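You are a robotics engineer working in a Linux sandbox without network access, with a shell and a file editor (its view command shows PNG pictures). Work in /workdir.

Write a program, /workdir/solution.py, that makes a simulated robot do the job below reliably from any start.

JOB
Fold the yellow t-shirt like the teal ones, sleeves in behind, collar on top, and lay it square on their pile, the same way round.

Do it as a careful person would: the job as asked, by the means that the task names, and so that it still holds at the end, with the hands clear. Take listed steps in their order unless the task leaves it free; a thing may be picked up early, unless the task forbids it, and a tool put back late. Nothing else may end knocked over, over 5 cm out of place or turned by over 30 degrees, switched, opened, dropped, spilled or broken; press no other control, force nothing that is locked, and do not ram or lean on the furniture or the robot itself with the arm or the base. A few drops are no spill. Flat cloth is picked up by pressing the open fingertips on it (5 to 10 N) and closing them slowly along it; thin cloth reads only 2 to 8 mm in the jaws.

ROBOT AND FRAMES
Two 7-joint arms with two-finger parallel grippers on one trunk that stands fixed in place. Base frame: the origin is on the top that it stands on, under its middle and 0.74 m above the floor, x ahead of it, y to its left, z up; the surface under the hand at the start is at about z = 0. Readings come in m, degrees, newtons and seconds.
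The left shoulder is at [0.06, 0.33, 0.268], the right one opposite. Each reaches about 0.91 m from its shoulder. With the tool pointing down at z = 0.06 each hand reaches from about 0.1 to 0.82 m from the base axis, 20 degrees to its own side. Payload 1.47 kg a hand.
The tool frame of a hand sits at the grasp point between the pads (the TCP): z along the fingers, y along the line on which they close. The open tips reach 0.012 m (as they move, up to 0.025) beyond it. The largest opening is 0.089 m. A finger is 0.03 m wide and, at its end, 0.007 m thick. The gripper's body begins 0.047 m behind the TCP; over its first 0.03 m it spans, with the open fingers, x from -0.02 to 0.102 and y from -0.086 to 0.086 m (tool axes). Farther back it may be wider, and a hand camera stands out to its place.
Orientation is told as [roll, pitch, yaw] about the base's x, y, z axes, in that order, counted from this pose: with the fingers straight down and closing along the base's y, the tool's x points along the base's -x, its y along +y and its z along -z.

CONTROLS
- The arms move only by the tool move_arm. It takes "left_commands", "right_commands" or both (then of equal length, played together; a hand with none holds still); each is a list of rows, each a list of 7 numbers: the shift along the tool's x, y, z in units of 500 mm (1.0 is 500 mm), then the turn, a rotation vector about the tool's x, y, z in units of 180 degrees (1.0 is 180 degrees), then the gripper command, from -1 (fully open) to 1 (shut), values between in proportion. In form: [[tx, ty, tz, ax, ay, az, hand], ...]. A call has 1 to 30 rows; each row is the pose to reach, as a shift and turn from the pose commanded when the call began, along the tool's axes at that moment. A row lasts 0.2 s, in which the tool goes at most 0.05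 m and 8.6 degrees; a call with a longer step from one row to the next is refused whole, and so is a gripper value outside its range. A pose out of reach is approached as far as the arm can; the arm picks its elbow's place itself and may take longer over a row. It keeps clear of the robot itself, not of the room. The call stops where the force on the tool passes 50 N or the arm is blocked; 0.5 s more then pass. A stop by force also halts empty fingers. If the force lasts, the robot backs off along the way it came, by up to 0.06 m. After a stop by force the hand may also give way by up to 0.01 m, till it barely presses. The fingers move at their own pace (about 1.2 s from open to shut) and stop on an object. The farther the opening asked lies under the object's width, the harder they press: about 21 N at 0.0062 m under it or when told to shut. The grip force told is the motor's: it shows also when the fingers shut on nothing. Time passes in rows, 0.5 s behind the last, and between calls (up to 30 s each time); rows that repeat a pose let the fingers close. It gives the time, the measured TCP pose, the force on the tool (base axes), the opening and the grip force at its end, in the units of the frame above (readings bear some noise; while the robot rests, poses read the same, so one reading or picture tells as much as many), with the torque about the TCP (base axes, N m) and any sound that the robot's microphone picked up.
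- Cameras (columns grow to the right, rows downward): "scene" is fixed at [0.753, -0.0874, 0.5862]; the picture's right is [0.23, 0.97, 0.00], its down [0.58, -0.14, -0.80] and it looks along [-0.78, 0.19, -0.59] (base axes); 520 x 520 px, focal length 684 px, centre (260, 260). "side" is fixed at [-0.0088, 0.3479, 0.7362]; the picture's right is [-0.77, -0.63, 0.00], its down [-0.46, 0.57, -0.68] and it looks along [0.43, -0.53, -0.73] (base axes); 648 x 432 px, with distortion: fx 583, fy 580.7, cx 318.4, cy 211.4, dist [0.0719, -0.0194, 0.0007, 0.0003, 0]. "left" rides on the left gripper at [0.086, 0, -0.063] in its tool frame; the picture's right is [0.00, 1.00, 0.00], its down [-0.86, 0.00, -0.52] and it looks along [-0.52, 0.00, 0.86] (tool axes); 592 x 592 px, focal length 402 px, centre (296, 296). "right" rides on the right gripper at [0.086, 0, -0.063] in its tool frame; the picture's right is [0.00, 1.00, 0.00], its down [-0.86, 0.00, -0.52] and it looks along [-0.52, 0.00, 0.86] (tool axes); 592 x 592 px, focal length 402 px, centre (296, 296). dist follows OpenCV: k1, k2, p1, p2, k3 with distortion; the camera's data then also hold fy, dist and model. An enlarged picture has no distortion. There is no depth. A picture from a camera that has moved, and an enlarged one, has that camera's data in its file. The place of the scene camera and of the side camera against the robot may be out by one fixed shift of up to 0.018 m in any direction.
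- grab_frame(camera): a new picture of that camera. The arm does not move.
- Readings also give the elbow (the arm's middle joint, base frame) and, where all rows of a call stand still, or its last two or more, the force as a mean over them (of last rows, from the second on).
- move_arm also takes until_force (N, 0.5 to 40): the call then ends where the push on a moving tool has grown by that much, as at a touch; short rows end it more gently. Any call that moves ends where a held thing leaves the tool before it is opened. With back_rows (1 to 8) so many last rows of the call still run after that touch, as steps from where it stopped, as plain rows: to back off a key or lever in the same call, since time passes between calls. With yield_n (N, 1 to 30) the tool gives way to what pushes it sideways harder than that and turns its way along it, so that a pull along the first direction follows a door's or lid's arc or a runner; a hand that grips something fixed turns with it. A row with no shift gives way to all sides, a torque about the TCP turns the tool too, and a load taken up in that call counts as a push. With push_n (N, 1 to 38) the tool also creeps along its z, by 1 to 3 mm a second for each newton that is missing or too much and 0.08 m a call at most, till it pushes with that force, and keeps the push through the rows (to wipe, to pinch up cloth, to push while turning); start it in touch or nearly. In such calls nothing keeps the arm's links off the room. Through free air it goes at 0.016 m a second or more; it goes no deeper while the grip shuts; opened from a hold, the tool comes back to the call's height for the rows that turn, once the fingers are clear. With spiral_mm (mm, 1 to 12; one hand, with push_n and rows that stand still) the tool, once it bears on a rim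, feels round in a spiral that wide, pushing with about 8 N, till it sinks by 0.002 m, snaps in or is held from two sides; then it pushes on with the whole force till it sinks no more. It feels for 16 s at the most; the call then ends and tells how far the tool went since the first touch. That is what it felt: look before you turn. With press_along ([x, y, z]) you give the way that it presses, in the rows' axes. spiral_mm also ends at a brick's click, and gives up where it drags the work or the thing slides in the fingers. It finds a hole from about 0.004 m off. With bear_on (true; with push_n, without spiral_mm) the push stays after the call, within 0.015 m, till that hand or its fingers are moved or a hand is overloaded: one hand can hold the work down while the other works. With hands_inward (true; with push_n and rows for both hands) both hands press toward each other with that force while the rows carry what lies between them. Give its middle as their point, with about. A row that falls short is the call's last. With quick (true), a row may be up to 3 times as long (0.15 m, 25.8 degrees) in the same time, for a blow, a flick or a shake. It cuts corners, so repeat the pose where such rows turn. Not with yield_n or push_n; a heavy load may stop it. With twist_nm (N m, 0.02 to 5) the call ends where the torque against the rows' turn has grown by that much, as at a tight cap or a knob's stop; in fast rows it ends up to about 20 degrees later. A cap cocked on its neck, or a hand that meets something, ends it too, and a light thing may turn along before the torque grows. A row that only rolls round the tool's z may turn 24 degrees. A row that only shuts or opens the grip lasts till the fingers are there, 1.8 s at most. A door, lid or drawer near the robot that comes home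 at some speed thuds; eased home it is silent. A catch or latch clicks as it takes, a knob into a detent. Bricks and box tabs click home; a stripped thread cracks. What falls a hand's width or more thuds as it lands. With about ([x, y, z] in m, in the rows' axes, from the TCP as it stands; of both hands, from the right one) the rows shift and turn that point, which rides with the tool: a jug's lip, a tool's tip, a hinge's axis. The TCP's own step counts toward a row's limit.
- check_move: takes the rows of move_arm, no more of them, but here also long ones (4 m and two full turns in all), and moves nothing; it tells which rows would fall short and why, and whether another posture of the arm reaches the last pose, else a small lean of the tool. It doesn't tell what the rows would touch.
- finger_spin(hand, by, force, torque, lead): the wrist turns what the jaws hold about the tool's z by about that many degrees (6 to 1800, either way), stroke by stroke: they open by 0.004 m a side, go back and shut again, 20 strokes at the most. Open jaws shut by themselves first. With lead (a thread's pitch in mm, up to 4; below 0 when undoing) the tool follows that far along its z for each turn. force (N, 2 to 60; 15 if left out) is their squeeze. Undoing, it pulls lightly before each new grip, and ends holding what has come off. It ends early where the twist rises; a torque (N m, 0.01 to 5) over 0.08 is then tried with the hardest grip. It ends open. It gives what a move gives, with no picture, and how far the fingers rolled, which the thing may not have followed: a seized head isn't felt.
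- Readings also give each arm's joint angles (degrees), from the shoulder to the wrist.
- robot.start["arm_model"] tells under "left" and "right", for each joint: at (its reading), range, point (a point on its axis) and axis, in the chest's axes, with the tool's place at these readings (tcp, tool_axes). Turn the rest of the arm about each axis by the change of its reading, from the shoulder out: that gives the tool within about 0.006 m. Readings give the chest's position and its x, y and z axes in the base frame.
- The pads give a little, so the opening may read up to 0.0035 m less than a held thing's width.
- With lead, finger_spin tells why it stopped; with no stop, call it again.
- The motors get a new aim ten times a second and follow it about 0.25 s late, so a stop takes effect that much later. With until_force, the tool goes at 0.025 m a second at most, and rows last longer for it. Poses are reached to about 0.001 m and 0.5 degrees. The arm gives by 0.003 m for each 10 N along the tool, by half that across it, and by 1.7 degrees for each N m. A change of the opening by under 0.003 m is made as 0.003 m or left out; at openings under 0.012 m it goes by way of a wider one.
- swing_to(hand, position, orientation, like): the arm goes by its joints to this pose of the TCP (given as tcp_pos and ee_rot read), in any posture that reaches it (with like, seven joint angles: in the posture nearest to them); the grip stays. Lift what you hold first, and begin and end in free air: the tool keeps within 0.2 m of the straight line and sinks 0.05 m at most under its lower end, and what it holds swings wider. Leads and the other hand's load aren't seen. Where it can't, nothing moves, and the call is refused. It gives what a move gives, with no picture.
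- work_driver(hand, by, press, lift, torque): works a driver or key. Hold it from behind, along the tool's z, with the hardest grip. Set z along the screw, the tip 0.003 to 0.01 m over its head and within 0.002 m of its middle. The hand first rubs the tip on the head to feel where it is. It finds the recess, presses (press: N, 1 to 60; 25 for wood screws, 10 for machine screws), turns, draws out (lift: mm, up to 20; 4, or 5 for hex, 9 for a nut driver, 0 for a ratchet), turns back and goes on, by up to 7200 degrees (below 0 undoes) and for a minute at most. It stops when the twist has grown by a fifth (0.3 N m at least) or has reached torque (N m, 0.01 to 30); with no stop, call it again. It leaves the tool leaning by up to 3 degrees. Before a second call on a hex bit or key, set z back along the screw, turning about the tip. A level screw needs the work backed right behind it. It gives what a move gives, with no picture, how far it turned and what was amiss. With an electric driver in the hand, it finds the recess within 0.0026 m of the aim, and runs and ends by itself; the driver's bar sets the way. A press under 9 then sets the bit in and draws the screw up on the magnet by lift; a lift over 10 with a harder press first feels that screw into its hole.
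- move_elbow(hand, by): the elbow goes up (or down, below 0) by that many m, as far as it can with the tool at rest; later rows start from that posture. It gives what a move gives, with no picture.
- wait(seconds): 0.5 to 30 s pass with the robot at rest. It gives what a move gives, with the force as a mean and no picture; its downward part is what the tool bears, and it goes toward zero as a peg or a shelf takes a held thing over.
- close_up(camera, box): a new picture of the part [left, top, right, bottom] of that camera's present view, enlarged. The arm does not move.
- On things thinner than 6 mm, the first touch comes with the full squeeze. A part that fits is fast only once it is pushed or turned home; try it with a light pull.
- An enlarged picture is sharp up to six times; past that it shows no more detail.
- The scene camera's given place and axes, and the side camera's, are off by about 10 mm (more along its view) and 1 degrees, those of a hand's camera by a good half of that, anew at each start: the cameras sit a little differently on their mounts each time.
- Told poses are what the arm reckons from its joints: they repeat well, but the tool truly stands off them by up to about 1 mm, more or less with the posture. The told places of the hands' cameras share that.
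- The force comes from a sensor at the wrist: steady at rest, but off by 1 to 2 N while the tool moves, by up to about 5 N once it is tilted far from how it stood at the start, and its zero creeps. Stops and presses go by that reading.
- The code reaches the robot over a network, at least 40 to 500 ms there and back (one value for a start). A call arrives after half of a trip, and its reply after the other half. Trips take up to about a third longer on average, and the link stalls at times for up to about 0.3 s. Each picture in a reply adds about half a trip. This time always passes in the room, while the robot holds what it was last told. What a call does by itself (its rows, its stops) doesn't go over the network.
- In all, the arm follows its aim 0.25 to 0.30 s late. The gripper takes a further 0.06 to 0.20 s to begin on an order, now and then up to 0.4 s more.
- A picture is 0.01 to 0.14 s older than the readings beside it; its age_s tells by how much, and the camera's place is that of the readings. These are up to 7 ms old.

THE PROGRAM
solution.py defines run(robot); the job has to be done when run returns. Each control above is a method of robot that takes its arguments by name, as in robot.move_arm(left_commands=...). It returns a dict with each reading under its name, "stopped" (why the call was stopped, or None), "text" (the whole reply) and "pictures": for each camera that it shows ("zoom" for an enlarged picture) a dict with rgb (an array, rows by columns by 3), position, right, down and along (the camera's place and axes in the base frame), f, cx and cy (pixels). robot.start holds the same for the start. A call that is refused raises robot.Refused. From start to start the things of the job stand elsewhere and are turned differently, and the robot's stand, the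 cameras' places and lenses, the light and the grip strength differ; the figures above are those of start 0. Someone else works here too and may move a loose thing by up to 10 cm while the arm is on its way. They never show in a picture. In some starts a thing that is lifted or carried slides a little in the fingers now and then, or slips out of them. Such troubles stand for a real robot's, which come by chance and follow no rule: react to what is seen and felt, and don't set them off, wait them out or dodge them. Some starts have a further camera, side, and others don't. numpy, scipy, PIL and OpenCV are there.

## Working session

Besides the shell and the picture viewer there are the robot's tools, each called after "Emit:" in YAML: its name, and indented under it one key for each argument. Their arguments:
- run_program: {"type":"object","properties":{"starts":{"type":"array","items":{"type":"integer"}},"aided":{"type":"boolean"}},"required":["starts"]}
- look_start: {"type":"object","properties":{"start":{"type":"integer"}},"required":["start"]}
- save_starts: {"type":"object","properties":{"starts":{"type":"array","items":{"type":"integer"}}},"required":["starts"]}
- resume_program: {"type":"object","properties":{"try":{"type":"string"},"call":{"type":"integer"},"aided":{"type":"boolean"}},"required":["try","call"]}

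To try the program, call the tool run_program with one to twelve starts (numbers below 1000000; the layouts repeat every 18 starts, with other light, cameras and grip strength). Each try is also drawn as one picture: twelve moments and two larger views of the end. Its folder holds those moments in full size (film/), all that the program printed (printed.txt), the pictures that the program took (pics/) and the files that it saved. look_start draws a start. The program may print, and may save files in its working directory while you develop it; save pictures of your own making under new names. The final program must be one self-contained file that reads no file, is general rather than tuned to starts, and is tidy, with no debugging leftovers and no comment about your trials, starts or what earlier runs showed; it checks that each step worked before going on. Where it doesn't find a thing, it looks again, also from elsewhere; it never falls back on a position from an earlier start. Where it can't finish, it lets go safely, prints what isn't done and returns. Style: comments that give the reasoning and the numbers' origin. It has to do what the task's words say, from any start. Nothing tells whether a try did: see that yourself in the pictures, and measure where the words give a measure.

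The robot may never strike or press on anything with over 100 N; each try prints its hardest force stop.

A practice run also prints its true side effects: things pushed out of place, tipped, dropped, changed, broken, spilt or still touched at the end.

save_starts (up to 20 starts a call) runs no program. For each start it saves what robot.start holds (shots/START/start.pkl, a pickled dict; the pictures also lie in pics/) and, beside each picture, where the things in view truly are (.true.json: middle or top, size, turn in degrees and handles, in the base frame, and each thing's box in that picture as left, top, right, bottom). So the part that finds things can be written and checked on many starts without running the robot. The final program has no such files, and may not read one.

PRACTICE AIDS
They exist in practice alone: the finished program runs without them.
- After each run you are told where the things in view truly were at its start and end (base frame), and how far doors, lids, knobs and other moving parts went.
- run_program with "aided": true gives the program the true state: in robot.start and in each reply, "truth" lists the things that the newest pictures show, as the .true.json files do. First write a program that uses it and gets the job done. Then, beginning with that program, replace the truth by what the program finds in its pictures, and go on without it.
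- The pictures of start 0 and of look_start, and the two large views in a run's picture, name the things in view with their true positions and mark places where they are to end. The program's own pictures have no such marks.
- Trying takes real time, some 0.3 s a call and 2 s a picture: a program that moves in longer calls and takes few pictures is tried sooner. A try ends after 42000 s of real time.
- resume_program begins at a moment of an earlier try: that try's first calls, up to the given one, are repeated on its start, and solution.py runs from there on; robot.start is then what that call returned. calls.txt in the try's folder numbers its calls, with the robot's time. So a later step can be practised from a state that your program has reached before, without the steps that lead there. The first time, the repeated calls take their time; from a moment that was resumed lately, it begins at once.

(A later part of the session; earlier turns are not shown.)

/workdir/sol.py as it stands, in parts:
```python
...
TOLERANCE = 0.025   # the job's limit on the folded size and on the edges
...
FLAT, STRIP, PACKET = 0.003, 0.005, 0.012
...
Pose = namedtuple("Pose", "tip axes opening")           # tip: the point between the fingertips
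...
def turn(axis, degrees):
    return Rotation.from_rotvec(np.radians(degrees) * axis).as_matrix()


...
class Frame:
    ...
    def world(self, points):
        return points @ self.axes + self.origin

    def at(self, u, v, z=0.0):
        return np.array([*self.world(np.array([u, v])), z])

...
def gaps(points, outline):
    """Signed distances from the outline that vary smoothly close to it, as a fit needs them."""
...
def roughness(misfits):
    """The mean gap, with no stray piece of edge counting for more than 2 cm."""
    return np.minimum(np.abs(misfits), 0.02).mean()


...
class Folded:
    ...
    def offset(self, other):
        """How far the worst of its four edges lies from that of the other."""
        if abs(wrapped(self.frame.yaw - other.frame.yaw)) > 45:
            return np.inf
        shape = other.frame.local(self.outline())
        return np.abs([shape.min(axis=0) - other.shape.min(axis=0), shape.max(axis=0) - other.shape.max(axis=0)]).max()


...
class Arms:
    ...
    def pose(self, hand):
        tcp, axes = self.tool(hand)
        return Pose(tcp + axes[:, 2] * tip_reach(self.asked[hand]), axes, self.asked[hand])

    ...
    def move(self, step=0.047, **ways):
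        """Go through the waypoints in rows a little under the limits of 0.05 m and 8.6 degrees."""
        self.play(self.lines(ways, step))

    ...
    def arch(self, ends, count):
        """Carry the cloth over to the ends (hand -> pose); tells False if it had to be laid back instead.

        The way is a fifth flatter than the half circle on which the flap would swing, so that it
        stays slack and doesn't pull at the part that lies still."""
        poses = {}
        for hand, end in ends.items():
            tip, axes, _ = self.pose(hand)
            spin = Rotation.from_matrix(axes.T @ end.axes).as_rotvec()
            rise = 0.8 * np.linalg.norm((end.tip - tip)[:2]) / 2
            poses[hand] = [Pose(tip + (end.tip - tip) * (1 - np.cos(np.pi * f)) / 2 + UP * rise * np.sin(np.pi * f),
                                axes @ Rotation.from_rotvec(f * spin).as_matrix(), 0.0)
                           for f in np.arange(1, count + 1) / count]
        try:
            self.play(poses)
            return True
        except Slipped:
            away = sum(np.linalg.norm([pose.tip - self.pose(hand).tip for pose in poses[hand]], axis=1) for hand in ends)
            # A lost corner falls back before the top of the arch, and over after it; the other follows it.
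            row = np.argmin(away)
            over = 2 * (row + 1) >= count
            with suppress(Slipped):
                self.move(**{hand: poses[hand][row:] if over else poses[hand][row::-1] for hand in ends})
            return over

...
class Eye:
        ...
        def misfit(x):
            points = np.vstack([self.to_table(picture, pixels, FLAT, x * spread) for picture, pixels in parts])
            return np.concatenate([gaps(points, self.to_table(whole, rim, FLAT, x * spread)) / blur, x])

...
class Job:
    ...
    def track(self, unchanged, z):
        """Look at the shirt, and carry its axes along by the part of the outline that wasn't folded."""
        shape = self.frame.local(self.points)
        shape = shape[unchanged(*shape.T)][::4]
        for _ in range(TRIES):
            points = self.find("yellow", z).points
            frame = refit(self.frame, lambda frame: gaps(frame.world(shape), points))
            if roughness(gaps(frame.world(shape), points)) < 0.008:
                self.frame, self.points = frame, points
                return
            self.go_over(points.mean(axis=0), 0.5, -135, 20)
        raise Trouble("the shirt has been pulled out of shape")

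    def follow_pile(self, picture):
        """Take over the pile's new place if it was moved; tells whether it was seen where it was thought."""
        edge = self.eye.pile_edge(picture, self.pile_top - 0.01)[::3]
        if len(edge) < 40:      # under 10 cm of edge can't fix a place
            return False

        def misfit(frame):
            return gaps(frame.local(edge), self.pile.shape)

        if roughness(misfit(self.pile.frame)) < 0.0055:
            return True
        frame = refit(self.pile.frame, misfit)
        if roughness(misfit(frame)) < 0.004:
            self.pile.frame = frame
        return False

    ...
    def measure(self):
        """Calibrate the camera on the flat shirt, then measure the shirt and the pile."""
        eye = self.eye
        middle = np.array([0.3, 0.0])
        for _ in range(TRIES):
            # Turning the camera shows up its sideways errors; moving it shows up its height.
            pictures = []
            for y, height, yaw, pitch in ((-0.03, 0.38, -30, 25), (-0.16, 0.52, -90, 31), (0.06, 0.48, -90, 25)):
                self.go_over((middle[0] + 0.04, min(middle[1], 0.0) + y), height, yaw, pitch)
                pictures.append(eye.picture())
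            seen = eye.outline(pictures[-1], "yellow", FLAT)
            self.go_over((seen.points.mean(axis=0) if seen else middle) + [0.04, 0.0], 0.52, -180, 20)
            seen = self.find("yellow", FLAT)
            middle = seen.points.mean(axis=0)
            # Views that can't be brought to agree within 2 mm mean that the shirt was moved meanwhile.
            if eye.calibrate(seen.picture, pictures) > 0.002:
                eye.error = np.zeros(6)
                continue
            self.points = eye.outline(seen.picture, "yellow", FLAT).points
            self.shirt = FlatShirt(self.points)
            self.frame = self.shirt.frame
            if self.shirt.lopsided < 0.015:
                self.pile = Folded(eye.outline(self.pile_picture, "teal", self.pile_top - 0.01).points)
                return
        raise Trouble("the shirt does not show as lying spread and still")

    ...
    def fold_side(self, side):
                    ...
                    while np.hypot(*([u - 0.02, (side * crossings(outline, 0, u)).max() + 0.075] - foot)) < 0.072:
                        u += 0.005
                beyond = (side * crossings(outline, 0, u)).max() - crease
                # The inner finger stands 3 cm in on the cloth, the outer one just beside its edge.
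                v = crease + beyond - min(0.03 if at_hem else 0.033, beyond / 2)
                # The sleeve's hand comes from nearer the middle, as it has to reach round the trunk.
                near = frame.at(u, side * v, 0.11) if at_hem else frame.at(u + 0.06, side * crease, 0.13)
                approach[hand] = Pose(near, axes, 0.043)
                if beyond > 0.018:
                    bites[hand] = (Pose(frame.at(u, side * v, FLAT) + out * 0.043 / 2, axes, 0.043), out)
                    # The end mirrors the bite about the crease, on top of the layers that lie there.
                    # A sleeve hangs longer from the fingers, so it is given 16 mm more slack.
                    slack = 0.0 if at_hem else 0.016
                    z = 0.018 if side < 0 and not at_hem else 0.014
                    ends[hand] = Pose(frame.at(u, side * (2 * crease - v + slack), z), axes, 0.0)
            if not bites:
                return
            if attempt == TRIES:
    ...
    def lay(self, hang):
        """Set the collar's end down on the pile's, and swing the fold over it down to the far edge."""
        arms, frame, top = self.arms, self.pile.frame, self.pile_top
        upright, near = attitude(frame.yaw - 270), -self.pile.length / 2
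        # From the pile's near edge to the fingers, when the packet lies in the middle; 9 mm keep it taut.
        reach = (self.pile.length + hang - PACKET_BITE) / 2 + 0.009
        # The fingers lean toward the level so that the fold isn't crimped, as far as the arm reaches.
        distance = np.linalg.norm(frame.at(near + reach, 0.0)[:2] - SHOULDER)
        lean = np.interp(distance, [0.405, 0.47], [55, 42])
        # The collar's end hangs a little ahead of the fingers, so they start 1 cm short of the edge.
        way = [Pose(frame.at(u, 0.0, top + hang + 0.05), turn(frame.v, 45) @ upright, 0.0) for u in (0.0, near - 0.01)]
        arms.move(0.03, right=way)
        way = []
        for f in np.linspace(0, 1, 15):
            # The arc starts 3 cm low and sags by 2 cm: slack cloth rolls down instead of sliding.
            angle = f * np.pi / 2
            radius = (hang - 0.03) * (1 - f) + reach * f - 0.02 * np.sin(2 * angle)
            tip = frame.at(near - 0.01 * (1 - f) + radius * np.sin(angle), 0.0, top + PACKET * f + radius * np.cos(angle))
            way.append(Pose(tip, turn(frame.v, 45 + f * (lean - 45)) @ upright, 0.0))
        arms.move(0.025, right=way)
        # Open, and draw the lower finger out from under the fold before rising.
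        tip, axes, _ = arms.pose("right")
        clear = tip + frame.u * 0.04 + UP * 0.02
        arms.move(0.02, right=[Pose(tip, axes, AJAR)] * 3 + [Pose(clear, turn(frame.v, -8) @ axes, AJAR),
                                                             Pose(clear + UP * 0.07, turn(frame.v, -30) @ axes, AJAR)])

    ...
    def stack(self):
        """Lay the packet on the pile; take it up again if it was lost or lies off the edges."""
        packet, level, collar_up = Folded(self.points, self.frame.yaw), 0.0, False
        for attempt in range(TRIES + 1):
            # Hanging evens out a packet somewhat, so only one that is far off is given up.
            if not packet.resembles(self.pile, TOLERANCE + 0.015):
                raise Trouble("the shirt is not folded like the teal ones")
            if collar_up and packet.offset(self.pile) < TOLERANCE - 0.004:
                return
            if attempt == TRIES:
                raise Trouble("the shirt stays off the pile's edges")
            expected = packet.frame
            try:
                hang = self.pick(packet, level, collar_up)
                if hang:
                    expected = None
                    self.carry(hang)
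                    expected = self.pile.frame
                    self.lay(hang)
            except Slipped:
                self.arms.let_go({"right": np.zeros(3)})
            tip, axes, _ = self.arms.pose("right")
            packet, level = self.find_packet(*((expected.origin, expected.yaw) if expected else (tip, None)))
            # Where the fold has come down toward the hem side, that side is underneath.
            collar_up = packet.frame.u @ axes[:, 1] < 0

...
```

View /workdir/view/a.png

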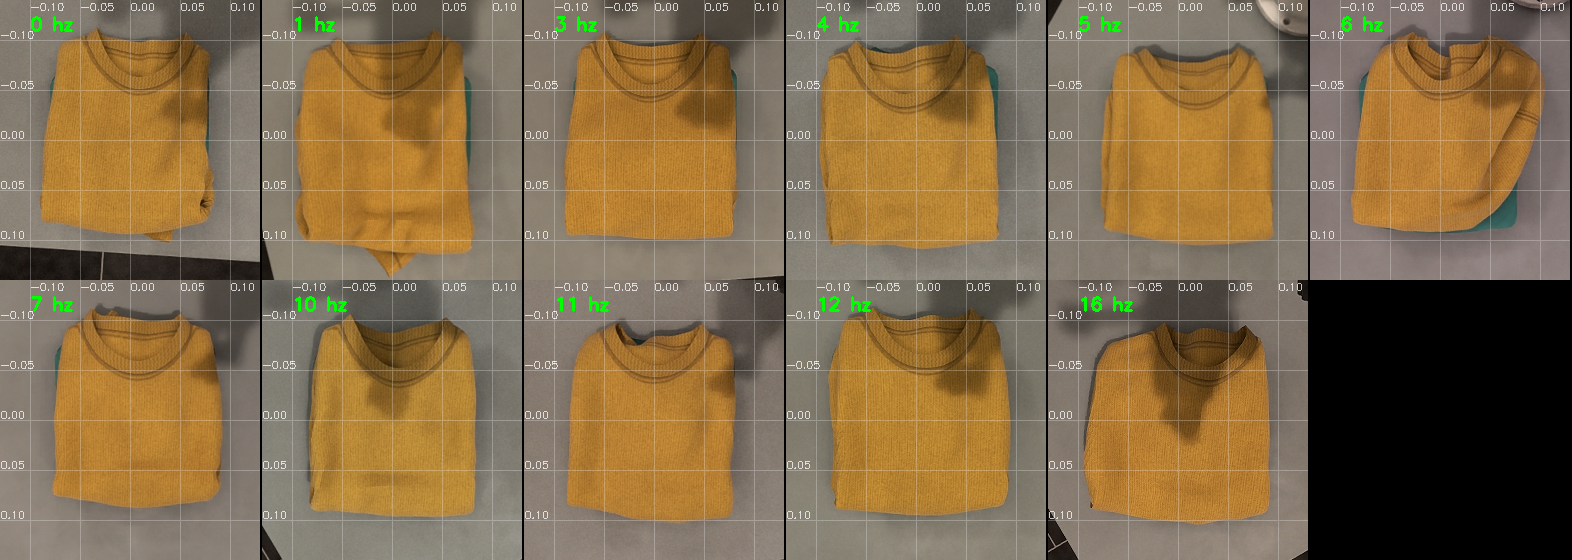

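```bash
cd /workdir; python3 - <<'EOF'
s=open('sol.py').read()
def rep(a,b):
    global s
    assert s.count(a)==1,(s.count(a),a); s=s.replace(a,b)
rep('''            away = sum(np.linalg.norm([pose.tip - self.pose(hand).tip for pose in poses[hand]], axis=1) for hand in ends)
            # A lost corner falls back before the top of the arch, and over after it; the other follows it.
            row = np.argmin(away)
''','''            row = np.argmin([sum(np.linalg.norm(poses[hand][k].tip - self.pose(hand).tip) for hand in ends)
                             for k in range(count)])
            # A lost corner falls back before the top of the arch, and over after it; the other follows it.
''')
rep('''            tip = frame.at(near - 0.01 * (1 - f) + radius * np.sin(angle), 0.0, top + PACKET * f + radius * np.cos(angle))
            way.append(Pose(tip, turn(frame.v, 45 + f * (lean - 45)) @ upright, 0.0))
''','''            u, z = near - 0.01 * (1 - f) + radius * np.sin(angle), top + PACKET * f + radius * np.cos(angle)
            way.append(Pose(frame.at(u, 0.0, z), turn(frame.v, 45 + f * (lean - 45)) @ upright, 0.0))
''')
rep('''        if roughness(misfit(self.pile.frame)) < 0.0055:
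''','''        # The pile's rounded rim shows up to 4 mm differently from another side; clearly more is a move.
        if roughness(misfit(self.pile.frame)) < 0.0055:
''')
rep('''            if roughness(gaps(frame.world(shape), points)) < 0.008:
''','''            # Folding rounds and drags the other edges by some millimetres; 8 mm on average is a wrong fit.
            if roughness(gaps(frame.world(shape), points)) < 0.008:
''')
rep('''                if beyond > 0.018:
''','''                if beyond > 0.018:      # less keeps the width within the tolerance, and is too little to pinch
''')
rep('''            if collar_up and packet.offset(self.pile) < TOLERANCE - 0.004:
''','''            if collar_up and packet.offset(self.pile) < TOLERANCE - 0.004:     # two edges' blur of 2 mm
''')
rep('''            if self.shirt.lopsided < 0.015:
''','''            # A spread shirt is its own mirror image, but for the 1.5 cm that may stick out in the end.
            if self.shirt.lopsided < 0.015:
''')
open('sol.py','w').write(s)
EOF
awk 'length>120' sol.py; cat sol.py dev/tail.py dev/x11.py > solution.py; python3 dev/fake.py 2 7 2>&1 | tail -4; cp sol.py solution.py; cp sol.py dev/sol_014.py; python3 dev/fake.py 13 1 | tail -4; python3 -m pyflakes solution.py 2>&1 | head; grep -n -i -E "trial|start [0-9]|layout|run [0-9]|debug|open\(|pickle" solution.py
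python3 - <<'EOF'
import random
random.seed(20261229)
lay=[1,4,6,10,11,12,16,0,2,8,13,17, 3,5,7,9,14,15,1,4,6,10,12,16]
print([18*random.randrange(5,55000)+l for l in lay])
EOF
```

```text
Done: the shirt is folded and lies square on the pile.
2 ok, t = 140.7 /tmp/tmp859im_e9
Done: the shirt is folded and lies square on the pile.
7 ok, t = 140.5 /tmp/tmpi2kqfuhq
Done: the shirt is folded and lies square on the pile.
13 ok, t = 140.2 /tmp/tmp8drfz_z_
Done: the shirt is folded and lies square on the pile.
1 ok, t = 140.0 /tmp/tmpuqdvpa04
python3.13: No module named pyflakes
817:        # The collar's end hangs a little ahead of the fingers, so they start 1 cm short of the edge.
[802747, 781060, 944376, 266266, 423263, 220404, 779632, 558540, 223670, 802772, 750145, 666341, 143967, 836789, 36187, 618381, 579848, 210129, 676567, 63598, 796236, 89884, 721308, 436120]
```

Emit:
run_program:
  starts: [802747,781060,944376,266266,423263,220404,779632,558540,223670,802772,750145,666341]

```text
start 802747: the program ran to its end; ended at 145 s after 71 calls; force stops 0; side effects: none; picture: runs/014_start802747/film.png
truly, at the start (base frame, m): yellow t-shirt middle [0.351, 0.04, 0.002], its own corners (two of the hem, then the upper outer ends) [[0.523, 0.227, 0.002], [0.581, -0.068, 0.003], [0.296, -0.205, 0.003], [0.208, 0.246, 0.003]], the middle of its top edge [0.175, 0.005, 0.002], 100% lying open; folded teal t-shirt middle [0.424, -0.419, 0.03], turned 76.0 degrees; folded teal t-shirt middle [0.42, -0.423, 0.01], turned 73.0 degrees; shelf pin box middle [0.44, 0.505, 0.009], turned 174.0 degrees
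truly, at the end (base frame, m): yellow t-shirt middle [0.432, -0.424, 0.054], its own corners (two of the hem, then the upper outer ends) [[0.319, -0.425, 0.055], [0.352, -0.362, 0.048], [0.415, -0.463, 0.049], [0.427, -0.39, 0.057]], the middle of its top edge [0.336, -0.395, 0.064], 26% lying open; folded teal t-shirt middle [0.424, -0.419, 0.03], turned 76.0 degrees; folded teal t-shirt middle [0.42, -0.423, 0.01], turned 73.0 degrees; shelf pin box middle [0.44, 0.505, 0.009], turned 174.0 degrees; wax tin middle [0.3, 0.57, 0.009], turned 78.0 degrees; brown mailer left inner wall middle [0.445, 0.601, 0.002], turned to 0.0 degrees (shut 90.0, open 0.0); brown mailer left wall top middle [0.445, 0.635, 0.002], turned to 0.0 degrees (shut 90.0, open 0.0); brown mailer left outer wall middle [0.445, 0.67, 0.002], turned to -0.0 degrees (shut 90.0, open 0.0); brown mailer left back ear middle [0.356, 0.679, 0.002], turned to 0.0 degrees (shut 90.0, open 0.0); brown mailer left lid wing middle [0.265, 0.69, 0.002], turned to 0.0 degrees (shut 90.0, open 0.0); brown mailer left front ear middle [0.534, 0.679, 0.002], turned to -0.0 degrees (shut 90.0, open 0.0)
truly, parts that move: brown mailer left inner wall turns from 90 (shut) to 0 (open) degrees: 0 at the start, 0 to 0 on the way, 0 at the end; brown mailer left wall top turns from 90 (shut) to 0 (open) degrees: 0 at the start, 0 to 0 on the way, 0 at the end; brown mailer left outer wall turns from 90 (shut) to 0 (open) degrees: -0 at the start, -0 to -0 on the way, -0 at the end; brown mailer left back ear turns from 90 (shut) to 0 (open) degrees: 0 at the start, 0 to 0 on the way, 0 at the end; brown mailer left lid wing turns from 90 (shut) to 0 (open) degrees: 0 at the start, 0 to 0 on the way, 0 at the end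; brown mailer left front ear turns from 90 (shut) to 0 (open) degrees: -0 at the start, -0 to -0 on the way, -0 at the end
Done: the shirt is folded and lies square on the pile.

start 781060: the program ran to its end; ended at 145 s after 71 calls; force stops 0; side effects: none; picture: runs/014_start781060/film.png
truly, at the start (base frame, m): yellow t-shirt middle [0.28, -0.043, 0.002], its own corners (two of the hem, then the upper outer ends) [[0.447, 0.149, 0.002], [0.513, -0.145, 0.003], [0.232, -0.29, 0.003], [0.131, 0.159, 0.003]], the middle of its top edge [0.105, -0.083, 0.002], 100% lying open; folded teal t-shirt middle [0.344, -0.474, 0.03], turned 82.0 degrees; folded teal t-shirt middle [0.34, -0.478, 0.01], turned 79.0 degrees
truly, at the end (base frame, m): yellow t-shirt middle [0.353, -0.476, 0.054], its own corners (two of the hem, then the upper outer ends) [[0.244, -0.499, 0.05], [0.269, -0.427, 0.048], [0.329, -0.516, 0.051], [0.343, -0.442, 0.053]], the middle of its top edge [0.255, -0.457, 0.054], 26% lying open; folded teal t-shirt middle [0.345, -0.474, 0.03], turned 82.0 degrees; folded teal t-shirt middle [0.34, -0.478, 0.01], turned 79.0 degrees; brown mailer left inner wall middle [0.395, 0.501, 0.002], turned to 0.0 degrees (shut 90.0, open 0.0); wax tin middle [0.25, 0.47, 0.009], turned 78.0 degrees; brown mailer left wall top middle [0.395, 0.535, 0.002], turned to 0.0 degrees (shut 90.0, open 0.0); brown mailer left outer wall middle [0.395, 0.57, 0.002], turned to -0.0 degrees (shut 90.0, open 0.0); brown mailer left back ear middle [0.306, 0.579, 0.002], turned to 0.0 degrees (shut 90.0, open 0.0); brown mailer left front ear middle [0.484, 0.579, 0.002], turned to -0.0 degrees (shut 90.0, open 0.0); brown mailer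 left lid wing middle [0.215, 0.59, 0.002], turned to 0.0 degrees (shut 90.0, open 0.0); brown mailer middle [0.395, 0.7, 0.002], turned 90.0 degrees; brown mailer back wall middle [0.304, 0.7, 0.002], turned to -0.0 degrees (shut 90.0, open 0.0); brown mailer front wall middle [0.485, 0.7, 0.002], turned to 0.0 degrees (shut 90.0, open 0.0)
truly, parts that move: brown mailer left inner wall turns from 90 (shut) to 0 (open) degrees: 0 at the start, 0 to 0 on the way, 0 at the end; brown mailer left wall top turns from 90 (shut) to 0 (open) degrees: 0 at the start, 0 to 0 on the way, 0 at the end; brown mailer left outer wall turns from 90 (shut) to 0 (open) degrees: -0 at the start, -0 to -0 on the way, -0 at the end; brown mailer left back ear turns from 90 (shut) to 0 (open) degrees: 0 at the start, 0 to 0 on the way, 0 at the end; brown mailer left front ear turns from 90 (shut) to 0 (open) degrees: -0 at the start, -0 to -0 on the way, -0 at the end; brown mailer left lid wing turns from 90 (shut) to 0 (open) degrees: 0 at the start, 0 to 0 on the way, 0 at the end; brown mailer back wall turns from 90 (shut) to 0 (open) degrees: -0 at the start, -0 to -0 on the way, -0 at the end; brown mailer front wall turns from 90 (shut) to 0 (open) degrees: 0 at the start, 0 to 0 on the way, 0 at the end
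Done: the shirt is folded and lies square on the pile.

start 944376: the program ran to its end; ended at 167 s after 68 calls; force stops 0; side effects: none; picture: runs/014_start944376/film.png
truly, at the start (base frame, m): yellow t-shirt middle [0.317, 0.004, 0.002], its own corners (two of the hem, then the upper outer ends) [[0.515, 0.163, 0.002], [0.528, -0.138, 0.003], [0.226, -0.231, 0.003], [0.206, 0.229, 0.003]], the middle of its top edge [0.137, -0.004, 0.002], 100% lying open; folded teal t-shirt middle [0.283, -0.432, 0.03], turned 93.0 degrees; folded teal t-shirt middle [0.277, -0.438, 0.01], turned 91.0 degrees; shelf pin box middle [0.44, 0.455, 0.009], turned 174.0 degrees
truly, at the end (base frame, m): yellow t-shirt middle [0.292, -0.431, 0.054], its own corners (two of the hem, then the upper outer ends) [[0.2, -0.497, 0.05], [0.2, -0.419, 0.05], [0.28, -0.47, 0.049], [0.271, -0.39, 0.054]], the middle of its top edge [0.19, -0.435, 0.062], 27% lying open; folded teal t-shirt middle [0.283, -0.433, 0.03], turned 93.0 degrees; shelf pin box middle [0.44, 0.455, 0.009], turned 174.0 degrees; folded teal t-shirt middle [0.277, -0.438, 0.01], turned 90.0 degrees; wax tin middle [0.3, 0.52, 0.009], turned 78.0 degrees; brown mailer left inner wall middle [0.445, 0.551, 0.002], turned to 0.0 degrees (shut 90.0, open 0.0); brown mailer left wall top middle [0.445, 0.585, 0.002], turned to 0.0 degrees (shut 90.0, open 0.0); brown mailer left outer wall middle [0.445, 0.62, 0.002], turned to -0.0 degrees (shut 90.0, open 0.0); brown mailer left back ear middle [0.356, 0.629, 0.002], turned to 0.0 degrees (shut 90.0, open 0.0); brown mailer left lid wing middle [0.265, 0.64, 0.002], turned to 0.0 degrees (shut 90.0, open 0.0); brown mailer left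 front ear middle [0.534, 0.629, 0.002], turned to -0.0 degrees (shut 90.0, open 0.0)
truly, parts that move: brown mailer left inner wall turns from 90 (shut) to 0 (open) degrees: 0 at the start, 0 to 0 on the way, 0 at the end; brown mailer left wall top turns from 90 (shut) to 0 (open) degrees: 0 at the start, 0 to 0 on the way, 0 at the end; brown mailer left outer wall turns from 90 (shut) to 0 (open) degrees: -0 at the start, -0 to -0 on the way, -0 at the end; brown mailer left back ear turns from 90 (shut) to 0 (open) degrees: 0 at the start, 0 to 0 on the way, 0 at the end; brown mailer left lid wing turns from 90 (shut) to 0 (open) degrees: 0 at the start, 0 to 0 on the way, 0 at the end; brown mailer left front ear turns from 90 (shut) to 0 (open) degrees: -0 at the start, -0 to -0 on the way, -0 at the end
Done: the shirt is folded and lies square on the pile.

start 266266: the program ran to its end; ended at 155 s after 68 calls; force stops 0; side effects: none; picture: runs/014_start266266/film.png
truly, at the start (base frame, m): yellow t-shirt middle [0.288, -0.018, 0.002], its own corners (two of the hem, then the upper outer ends) [[0.444, 0.183, 0.002], [0.527, -0.107, 0.002], [0.254, -0.267, 0.003], [0.128, 0.175, 0.003]], the middle of its top edge [0.115, -0.068, 0.002], 100% lying open; shelf pin box middle [0.39, 0.455, 0.009], turned 174.0 degrees; folded teal t-shirt middle [0.269, -0.433, 0.03], turned 59.0 degrees; folded teal t-shirt middle [0.268, -0.438, 0.01], turned 57.0 degrees
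truly, at the end (base frame, m): yellow t-shirt middle [0.281, -0.444, 0.054], its own corners (two of the hem, then the upper outer ends) [[0.173, -0.431, 0.049], [0.223, -0.369, 0.049], [0.244, -0.468, 0.05], [0.277, -0.408, 0.053]], the middle of its top edge [0.199, -0.39, 0.056], 26% lying open; shelf pin box middle [0.39, 0.455, 0.009], turned 174.0 degrees; folded teal t-shirt middle [0.269, -0.433, 0.03], turned 59.0 degrees; folded teal t-shirt middle [0.268, -0.438, 0.01], turned 57.0 degrees; brown mailer left inner wall middle [0.395, 0.551, 0.002], turned to 0.0 degrees (shut 90.0, open 0.0); wax tin middle [0.25, 0.52, 0.009], turned 78.0 degrees; brown mailer left wall top middle [0.395, 0.585, 0.002], turned to 0.0 degrees (shut 90.0, open 0.0); brown mailer left outer wall middle [0.395, 0.62, 0.002], turned to -0.0 degrees (shut 90.0, open 0.0); brown mailer left back ear middle [0.306, 0.629, 0.002], turned to 0.0 degrees (shut 90.0, open 0.0); brown mailer left front ear middle [0.484, 0.629, 0.002], turned to -0.0 degrees (shut 90.0, open 0.0); brown mailer left lid wing middle [0.215, 0.64, 0.002], turned to 0.0 degrees (shut 90.0, open 0.0)
truly, parts that move: brown mailer left inner wall turns from 90 (shut) to 0 (open) degrees: 0 at the start, 0 to 0 on the way, 0 at the end; brown mailer left wall top turns from 90 (shut) to 0 (open) degrees: 0 at the start, 0 to 0 on the way, 0 at the end; brown mailer left outer wall turns from 90 (shut) to 0 (open) degrees: -0 at the start, -0 to -0 on the way, -0 at the end; brown mailer left back ear turns from 90 (shut) to 0 (open) degrees: 0 at the start, 0 to 0 on the way, 0 at the end; brown mailer left front ear turns from 90 (shut) to 0 (open) degrees: -0 at the start, -0 to -0 on the way, -0 at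 the end; brown mailer left lid wing turns from 90 (shut) to 0 (open) degrees: 0 at the start, 0 to 0 on the way, 0 at the end
Done: the shirt is folded and lies square on the pile.

start 423263: the program ran to its end; ended at 144 s after 71 calls; force stops 0; side effects: none; picture: runs/014_start423263/film.png
truly, at the start (base frame, m): yellow t-shirt middle [0.284, 0.055, 0.002], its own corners (two of the hem, then the upper outer ends) [[0.465, 0.234, 0.002], [0.509, -0.063, 0.003], [0.218, -0.187, 0.003], [0.15, 0.268, 0.003]], the middle of its top edge [0.106, 0.029, 0.002], 100% lying open; folded teal t-shirt middle [0.333, -0.353, 0.03], turned 107.0 degrees; folded teal t-shirt middle [0.33, -0.363, 0.01], turned 104.0 degrees; shelf pin box middle [0.39, 0.505, 0.009], turned 174.0 degrees
truly, at the end (base frame, m): yellow t-shirt middle [0.346, -0.348, 0.054], its own corners (two of the hem, then the upper outer ends) [[0.263, -0.419, 0.048], [0.25, -0.319, 0.049], [0.338, -0.39, 0.052], [0.319, -0.319, 0.051]], the middle of its top edge [0.246, -0.379, 0.051], 27% lying open; folded teal t-shirt middle [0.333, -0.353, 0.03], turned 107.0 degrees; folded teal t-shirt middle [0.33, -0.363, 0.01], turned 104.0 degrees; shelf pin box middle [0.39, 0.505, 0.009], turned 174.0 degrees; wax tin middle [0.25, 0.57, 0.009], turned 78.0 degrees; brown mailer left inner wall middle [0.395, 0.601, 0.002], turned to 0.0 degrees (shut 90.0, open 0.0); brown mailer left wall top middle [0.395, 0.635, 0.002], turned to 0.0 degrees (shut 90.0, open 0.0); brown mailer left outer wall middle [0.395, 0.67, 0.002], turned to -0.0 degrees (shut 90.0, open 0.0); brown mailer left back ear middle [0.306, 0.679, 0.002], turned to 0.0 degrees (shut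 90.0, open 0.0); brown mailer left front ear middle [0.484, 0.679, 0.002], turned to -0.0 degrees (shut 90.0, open 0.0); brown mailer left lid wing middle [0.215, 0.69, 0.002], turned to 0.0 degrees (shut 90.0, open 0.0)
truly, parts that move: brown mailer left inner wall turns from 90 (shut) to 0 (open) degrees: 0 at the start, 0 to 0 on the way, 0 at the end; brown mailer left wall top turns from 90 (shut) to 0 (open) degrees: 0 at the start, 0 to 0 on the way, 0 at the end; brown mailer left outer wall turns from 90 (shut) to 0 (open) degrees: -0 at the start, -0 to -0 on the way, -0 at the end; brown mailer left back ear turns from 90 (shut) to 0 (open) degrees: 0 at the start, 0 to 0 on the way, 0 at the end; brown mailer left front ear turns from 90 (shut) to 0 (open) degrees: -0 at the start, -0 to -0 on the way, -0 at the end; brown mailer left lid wing turns from 90 (shut) to 0 (open) degrees: 0 at the start, 0 to 0 on the way, 0 at the end
Done: the shirt is folded and lies square on the pile.

start 220404: the program ran to its end; ended at 167 s after 71 calls; force stops 0; side effects: none; picture: runs/014_start220404/film.png
truly, at the start (base frame, m): yellow t-shirt middle [0.255, 0.052, 0.002], its own corners (two of the hem, then the upper outer ends) [[0.492, 0.146, 0.002], [0.416, -0.145, 0.003], [0.099, -0.145, 0.003], [0.216, 0.3, 0.003]], the middle of its top edge [0.081, 0.098, 0.002], 100% lying open; folded teal t-shirt middle [0.375, -0.368, 0.03], turned 86.0 degrees; folded teal t-shirt middle [0.37, -0.372, 0.01], turned 84.0 degrees; shelf pin box middle [0.39, 0.505, 0.009], turned 174.0 degrees
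truly, at the end (base frame, m): yellow t-shirt middle [0.384, -0.367, 0.054], its own corners (two of the hem, then the upper outer ends) [[0.285, -0.398, 0.046], [0.288, -0.311, 0.05], [0.368, -0.401, 0.049], [0.372, -0.323, 0.053]], the middle of its top edge [0.288, -0.354, 0.044], 27% lying open; folded teal t-shirt middle [0.375, -0.368, 0.03], turned 86.0 degrees; folded teal t-shirt middle [0.37, -0.372, 0.01], turned 84.0 degrees; shelf pin box middle [0.39, 0.505, 0.009], turned 174.0 degrees; wax tin middle [0.25, 0.57, 0.009], turned 78.0 degrees; brown mailer left inner wall middle [0.395, 0.601, 0.002], turned to 0.0 degrees (shut 90.0, open 0.0); brown mailer left wall top middle [0.395, 0.635, 0.002], turned to 0.0 degrees (shut 90.0, open 0.0); brown mailer left outer wall middle [0.395, 0.67, 0.002], turned to -0.0 degrees (shut 90.0, open 0.0); brown mailer left back ear middle [0.306, 0.679, 0.002], turned to 0.0 degrees (shut 90.0, open 0.0); brown mailer left front ear middle [0.484, 0.679, 0.002], turned to -0.0 degrees (shut 90.0, open 0.0); brown mailer left lid wing middle [0.215, 0.69, 0.002], turned to 0.0 degrees (shut 90.0, open 0.0)
truly, parts that move: brown mailer left inner wall turns from 90 (shut) to 0 (open) degrees: 0 at the start, 0 to 0 on the way, 0 at the end; brown mailer left wall top turns from 90 (shut) to 0 (open) degrees: 0 at the start, 0 to 0 on the way, 0 at the end; brown mailer left outer wall turns from 90 (shut) to 0 (open) degrees: -0 at the start, -0 to -0 on the way, -0 at the end; brown mailer left back ear turns from 90 (shut) to 0 (open) degrees: 0 at the start, 0 to 0 on the way, 0 at the end; brown mailer left front ear turns from 90 (shut) to 0 (open) degrees: -0 at the start, -0 to -0 on the way, -0 at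 the end; brown mailer left lid wing turns from 90 (shut) to 0 (open) degrees: 0 at the start, 0 to 0 on the way, 0 at the end
Done: the shirt is folded and lies square on the pile.

start 779632: the program ran to its end; ended at 137 s after 71 calls; force stops 0; side effects: none; picture: runs/014_start779632/film.png
truly, at the start (base frame, m): yellow t-shirt middle [0.322, 0.045, 0.002], its own corners (two of the hem, then the upper outer ends) [[0.508, 0.219, 0.002], [0.544, -0.08, 0.002], [0.249, -0.195, 0.003], [0.195, 0.262, 0.003]], the middle of its top edge [0.143, 0.024, 0.002], 100% lying open; shelf pin box middle [0.44, 0.505, 0.009], turned 174.0 degrees; folded teal t-shirt middle [0.403, -0.391, 0.03], turned 59.0 degrees; folded teal t-shirt middle [0.401, -0.396, 0.01], turned 56.0 degrees; wax tin middle [0.3, 0.57, 0.009], turned 78.0 degrees
truly, at the end (base frame, m): yellow t-shirt middle [0.416, -0.397, 0.054], its own corners (two of the hem, then the upper outer ends) [[0.302, -0.379, 0.055], [0.364, -0.312, 0.048], [0.378, -0.426, 0.051], [0.43, -0.359, 0.055]], the middle of its top edge [0.331, -0.34, 0.051], 27% lying open; folded teal t-shirt middle [0.405, -0.393, 0.03], turned 59.0 degrees; folded teal t-shirt middle [0.404, -0.397, 0.01], turned 56.0 degrees; shelf pin box middle [0.44, 0.505, 0.009], turned 174.0 degrees; wax tin middle [0.3, 0.57, 0.009], turned 78.0 degrees; brown mailer left inner wall middle [0.445, 0.601, 0.002], turned to 0.0 degrees (shut 90.0, open 0.0); brown mailer left wall top middle [0.445, 0.635, 0.002], turned to 0.0 degrees (shut 90.0, open 0.0); brown mailer left outer wall middle [0.445, 0.67, 0.002], turned to -0.0 degrees (shut 90.0, open 0.0); brown mailer left back ear middle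 [0.356, 0.679, 0.002], turned to 0.0 degrees (shut 90.0, open 0.0); brown mailer left lid wing middle [0.265, 0.69, 0.002], turned to 0.0 degrees (shut 90.0, open 0.0); brown mailer left front ear middle [0.534, 0.679, 0.002], turned to -0.0 degrees (shut 90.0, open 0.0)
truly, parts that move: brown mailer left inner wall turns from 90 (shut) to 0 (open) degrees: 0 at the start, 0 to 0 on the way, 0 at the end; brown mailer left wall top turns from 90 (shut) to 0 (open) degrees: 0 at the start, 0 to 0 on the way, 0 at the end; brown mailer left outer wall turns from 90 (shut) to 0 (open) degrees: -0 at the start, -0 to -0 on the way, -0 at the end; brown mailer left back ear turns from 90 (shut) to 0 (open) degrees: 0 at the start, 0 to 0 on the way, 0 at the end; brown mailer left lid wing turns from 90 (shut) to 0 (open) degrees: 0 at the start, 0 to 0 on the way, 0 at the end; brown mailer left front ear turns from 90 (shut) to 0 (open) degrees: -0 at the start, -0 to -0 on the way, -0 at the end
Done: the shirt is folded and lies square on the pile.

start 558540: the program ran to its end; ended at 141 s after 71 calls; force stops 0; side effects: none; picture: runs/014_start558540/film.png
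truly, at the start (base frame, m): yellow t-shirt middle [0.278, 0.023, 0.002], its own corners (two of the hem, then the upper outer ends) [[0.452, 0.209, 0.002], [0.507, -0.087, 0.003], [0.221, -0.222, 0.003], [0.137, 0.231, 0.003]], the middle of its top edge [0.101, -0.01, 0.002], 100% lying open; folded teal t-shirt middle [0.425, -0.344, 0.03], turned 94.0 degrees; folded teal t-shirt middle [0.42, -0.35, 0.01], turned 91.0 degrees
truly, at the end (base frame, m): yellow t-shirt middle [0.439, -0.347, 0.053], its own corners (two of the hem, then the upper outer ends) [[0.336, -0.416, 0.046], [0.338, -0.314, 0.047], [0.43, -0.392, 0.052], [0.425, -0.32, 0.052]], the middle of its top edge [0.341, -0.358, 0.044], 26% lying open; folded teal t-shirt middle [0.425, -0.344, 0.03], turned 94.0 degrees; folded teal t-shirt middle [0.42, -0.35, 0.01], turned 91.0 degrees
Done: the shirt is folded and lies square on the pile.

start 223670: the program ran to its end; ended at 157 s after 71 calls; force stops 0; side effects: none; picture: runs/014_start223670/film.png
truly, at the start (base frame, m): yellow t-shirt middle [0.293, -0.067, 0.002], its own corners (two of the hem, then the upper outer ends) [[0.467, 0.119, 0.002], [0.522, -0.177, 0.003], [0.236, -0.312, 0.003], [0.152, 0.141, 0.003]], the middle of its top edge [0.116, -0.1, 0.002], 100% lying open; folded teal t-shirt middle [0.362, -0.463, 0.03], turned 120.0 degrees; folded teal t-shirt middle [0.362, -0.47, 0.01], turned 118.0 degrees
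truly, at the end (base frame, m): yellow t-shirt middle [0.374, -0.455, 0.053], its own corners (two of the hem, then the upper outer ends) [[0.312, -0.546, 0.047], [0.286, -0.469, 0.05], [0.379, -0.503, 0.052], [0.346, -0.432, 0.054]], the middle of its top edge [0.287, -0.506, 0.042], 27% lying open; shelf pin box middle [0.44, 0.405, 0.009], turned 174.0 degrees; folded teal t-shirt middle [0.363, -0.463, 0.03], turned 120.0 degrees; wax tin middle [0.3, 0.47, 0.009], turned 78.0 degrees; folded teal t-shirt middle [0.362, -0.47, 0.01], turned 118.0 degrees; brown mailer left inner wall middle [0.445, 0.501, 0.002], turned to 0.0 degrees (shut 90.0, open 0.0); brown mailer left wall top middle [0.445, 0.535, 0.002], turned to 0.0 degrees (shut 90.0, open 0.0); brown mailer left outer wall middle [0.445, 0.57, 0.002], turned to -0.0 degrees (shut 90.0, open 0.0); brown mailer left back ear middle [0.356, 0.579, 0.002], turned to 0.0 degrees (shut 90.0, open 0.0); brown mailer left lid wing middle [0.265, 0.59, 0.002], turned to 0.0 degrees (shut 90.0, open 0.0); brown mailer left front ear middle [0.534, 0.579, 0.002], turned to -0.0 degrees (shut 90.0, open 0.0); brown mailer back wall middle [0.354, 0.7, 0.002], turned to -0.0 degrees (shut 90.0, open 0.0); brown mailer middle [0.445, 0.7, 0.002], turned 90.0 degrees; brown mailer lid middle [0.266, 0.7, 0.002], turned to -0.0 degrees (shut 90.0, open 0.0)
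truly, parts that move: brown mailer left inner wall turns from 90 (shut) to 0 (open) degrees: 0 at the start, 0 to 0 on the way, 0 at the end; brown mailer left wall top turns from 90 (shut) to 0 (open) degrees: 0 at the start, 0 to 0 on the way, 0 at the end; brown mailer left outer wall turns from 90 (shut) to 0 (open) degrees: -0 at the start, -0 to -0 on the way, -0 at the end; brown mailer left back ear turns from 90 (shut) to 0 (open) degrees: 0 at the start, 0 to 0 on the way, 0 at the end; brown mailer left lid wing turns from 90 (shut) to 0 (open) degrees: 0 at the start, 0 to 0 on the way, 0 at the end; brown mailer left front ear turns from 90 (shut) to 0 (open) degrees: -0 at the start, -0 to -0 on the way, -0 at the end; brown mailer back wall turns from 90 (shut) to 0 (open) degrees: -0 at the start, -0 to -0 on the way, -0 at the end; brown mailer lid turns from 90 (shut) to 0 (open) degrees: -0 at the start, -0 to -0 on the way, -0 at the end
Done: the shirt is folded and lies square on the pile.

start 802772: the program ran to its end; ended at 131 s after 71 calls; force stops 0; side effects: none; picture: runs/014_start802772/film.png
truly, at the start (base frame, m): yellow t-shirt middle [0.34, 0.057, 0.002], its own corners (two of the hem, then the upper outer ends) [[0.552, 0.199, 0.002], [0.538, -0.102, 0.003], [0.229, -0.168, 0.003], [0.249, 0.292, 0.003]], the middle of its top edge [0.16, 0.065, 0.002], 100% lying open; shelf pin box middle [0.44, 0.505, 0.009], turned 174.0 degrees; folded teal t-shirt middle [0.438, -0.37, 0.03], turned 99.0 degrees; folded teal t-shirt middle [0.433, -0.379, 0.01], turned 96.0 degrees
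truly, at the end (base frame, m): yellow t-shirt middle [0.454, -0.369, 0.053], its own corners (two of the hem, then the upper outer ends) [[0.362, -0.432, 0.047], [0.359, -0.34, 0.044], [0.443, -0.408, 0.051], [0.438, -0.337, 0.053]], the middle of its top edge [0.351, -0.373, 0.042], 28% lying open; folded teal t-shirt middle [0.439, -0.369, 0.03], turned 99.0 degrees; folded teal t-shirt middle [0.434, -0.379, 0.01], turned 96.0 degrees; shelf pin box middle [0.44, 0.505, 0.009], turned 174.0 degrees
Done: the shirt is folded and lies square on the pile.

start 750145: the program ran to its end; ended at 137 s after 71 calls; force stops 0; side effects: none; picture: runs/014_start750145/film.png
truly, at the start (base frame, m): yellow t-shirt middle [0.255, 0.021, 0.002], its own corners (two of the hem, then the upper outer ends) [[0.417, 0.217, 0.002], [0.491, -0.075, 0.003], [0.213, -0.227, 0.003], [0.101, 0.219, 0.003]], the middle of its top edge [0.081, -0.023, 0.002], 100% lying open; folded teal t-shirt middle [0.326, -0.374, 0.03], turned 67.0 degrees; folded teal t-shirt middle [0.323, -0.376, 0.01], turned 64.0 degrees; shelf pin box middle [0.39, 0.505, 0.009], turned 174.0 degrees
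truly, at the end (base frame, m): yellow t-shirt middle [0.334, -0.38, 0.054], its own corners (two of the hem, then the upper outer ends) [[0.214, -0.379, 0.05], [0.274, -0.313, 0.044], [0.301, -0.412, 0.053], [0.342, -0.333, 0.057]], the middle of its top edge [0.242, -0.333, 0.059], 27% lying open; folded teal t-shirt middle [0.327, -0.374, 0.03], turned 67.0 degrees; shelf pin box middle [0.39, 0.505, 0.009], turned 174.0 degrees; wax tin middle [0.25, 0.57, 0.009], turned 78.0 degrees; brown mailer left inner wall middle [0.395, 0.601, 0.002], turned to 0.0 degrees (shut 90.0, open 0.0); brown mailer left wall top middle [0.395, 0.635, 0.002], turned to 0.0 degrees (shut 90.0, open 0.0); brown mailer left outer wall middle [0.395, 0.67, 0.002], turned to -0.0 degrees (shut 90.0, open 0.0); brown mailer left back ear middle [0.306, 0.679, 0.002], turned to 0.0 degrees (shut 90.0, open 0.0); brown mailer left front ear middle [0.484, 0.679, 0.002], turned to -0.0 degrees (shut 90.0, open 0.0); brown mailer left lid wing middle [0.215, 0.69, 0.002], turned to 0.0 degrees (shut 90.0, open 0.0)
truly, parts that move: brown mailer left inner wall turns from 90 (shut) to 0 (open) degrees: 0 at the start, 0 to 0 on the way, 0 at the end; brown mailer left wall top turns from 90 (shut) to 0 (open) degrees: 0 at the start, 0 to 0 on the way, 0 at the end; brown mailer left outer wall turns from 90 (shut) to 0 (open) degrees: -0 at the start, -0 to -0 on the way, -0 at the end; brown mailer left back ear turns from 90 (shut) to 0 (open) degrees: 0 at the start, 0 to 0 on the way, 0 at the end; brown mailer left front ear turns from 90 (shut) to 0 (open) degrees: -0 at the start, -0 to -0 on the way, -0 at the end; brown mailer left lid wing turns from 90 (shut) to 0 (open) degrees: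 0 at the start, 0 to 0 on the way, 0 at the end
Done: the shirt is folded and lies square on the pile.

start 666341: the program ran to its end; ended at 147 s after 71 calls; force stops 0; side effects: none; picture: runs/014_start666341/film.png
truly, at the start (base frame, m): yellow t-shirt middle [0.301, 0.096, 0.002], its own corners (two of the hem, then the upper outer ends) [[0.531, 0.205, 0.002], [0.474, -0.091, 0.003], [0.158, -0.111, 0.003], [0.246, 0.341, 0.003]], the middle of its top edge [0.125, 0.13, 0.002], 100% lying open; folded teal t-shirt middle [0.443, -0.353, 0.03], turned 101.0 degrees; folded teal t-shirt middle [0.439, -0.362, 0.01], turned 98.0 degrees
truly, at the end (base frame, m): yellow t-shirt middle [0.458, -0.349, 0.052], its own corners (two of the hem, then the upper outer ends) [[0.368, -0.425, 0.043], [0.371, -0.316, 0.046], [0.449, -0.399, 0.052], [0.435, -0.317, 0.051]], the middle of its top edge [0.353, -0.362, 0.042], 29% lying open; folded teal t-shirt middle [0.444, -0.353, 0.03], turned 101.0 degrees; folded teal t-shirt middle [0.439, -0.362, 0.01], turned 98.0 degrees
Done: the shirt is folded and lies square on the pile.
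```

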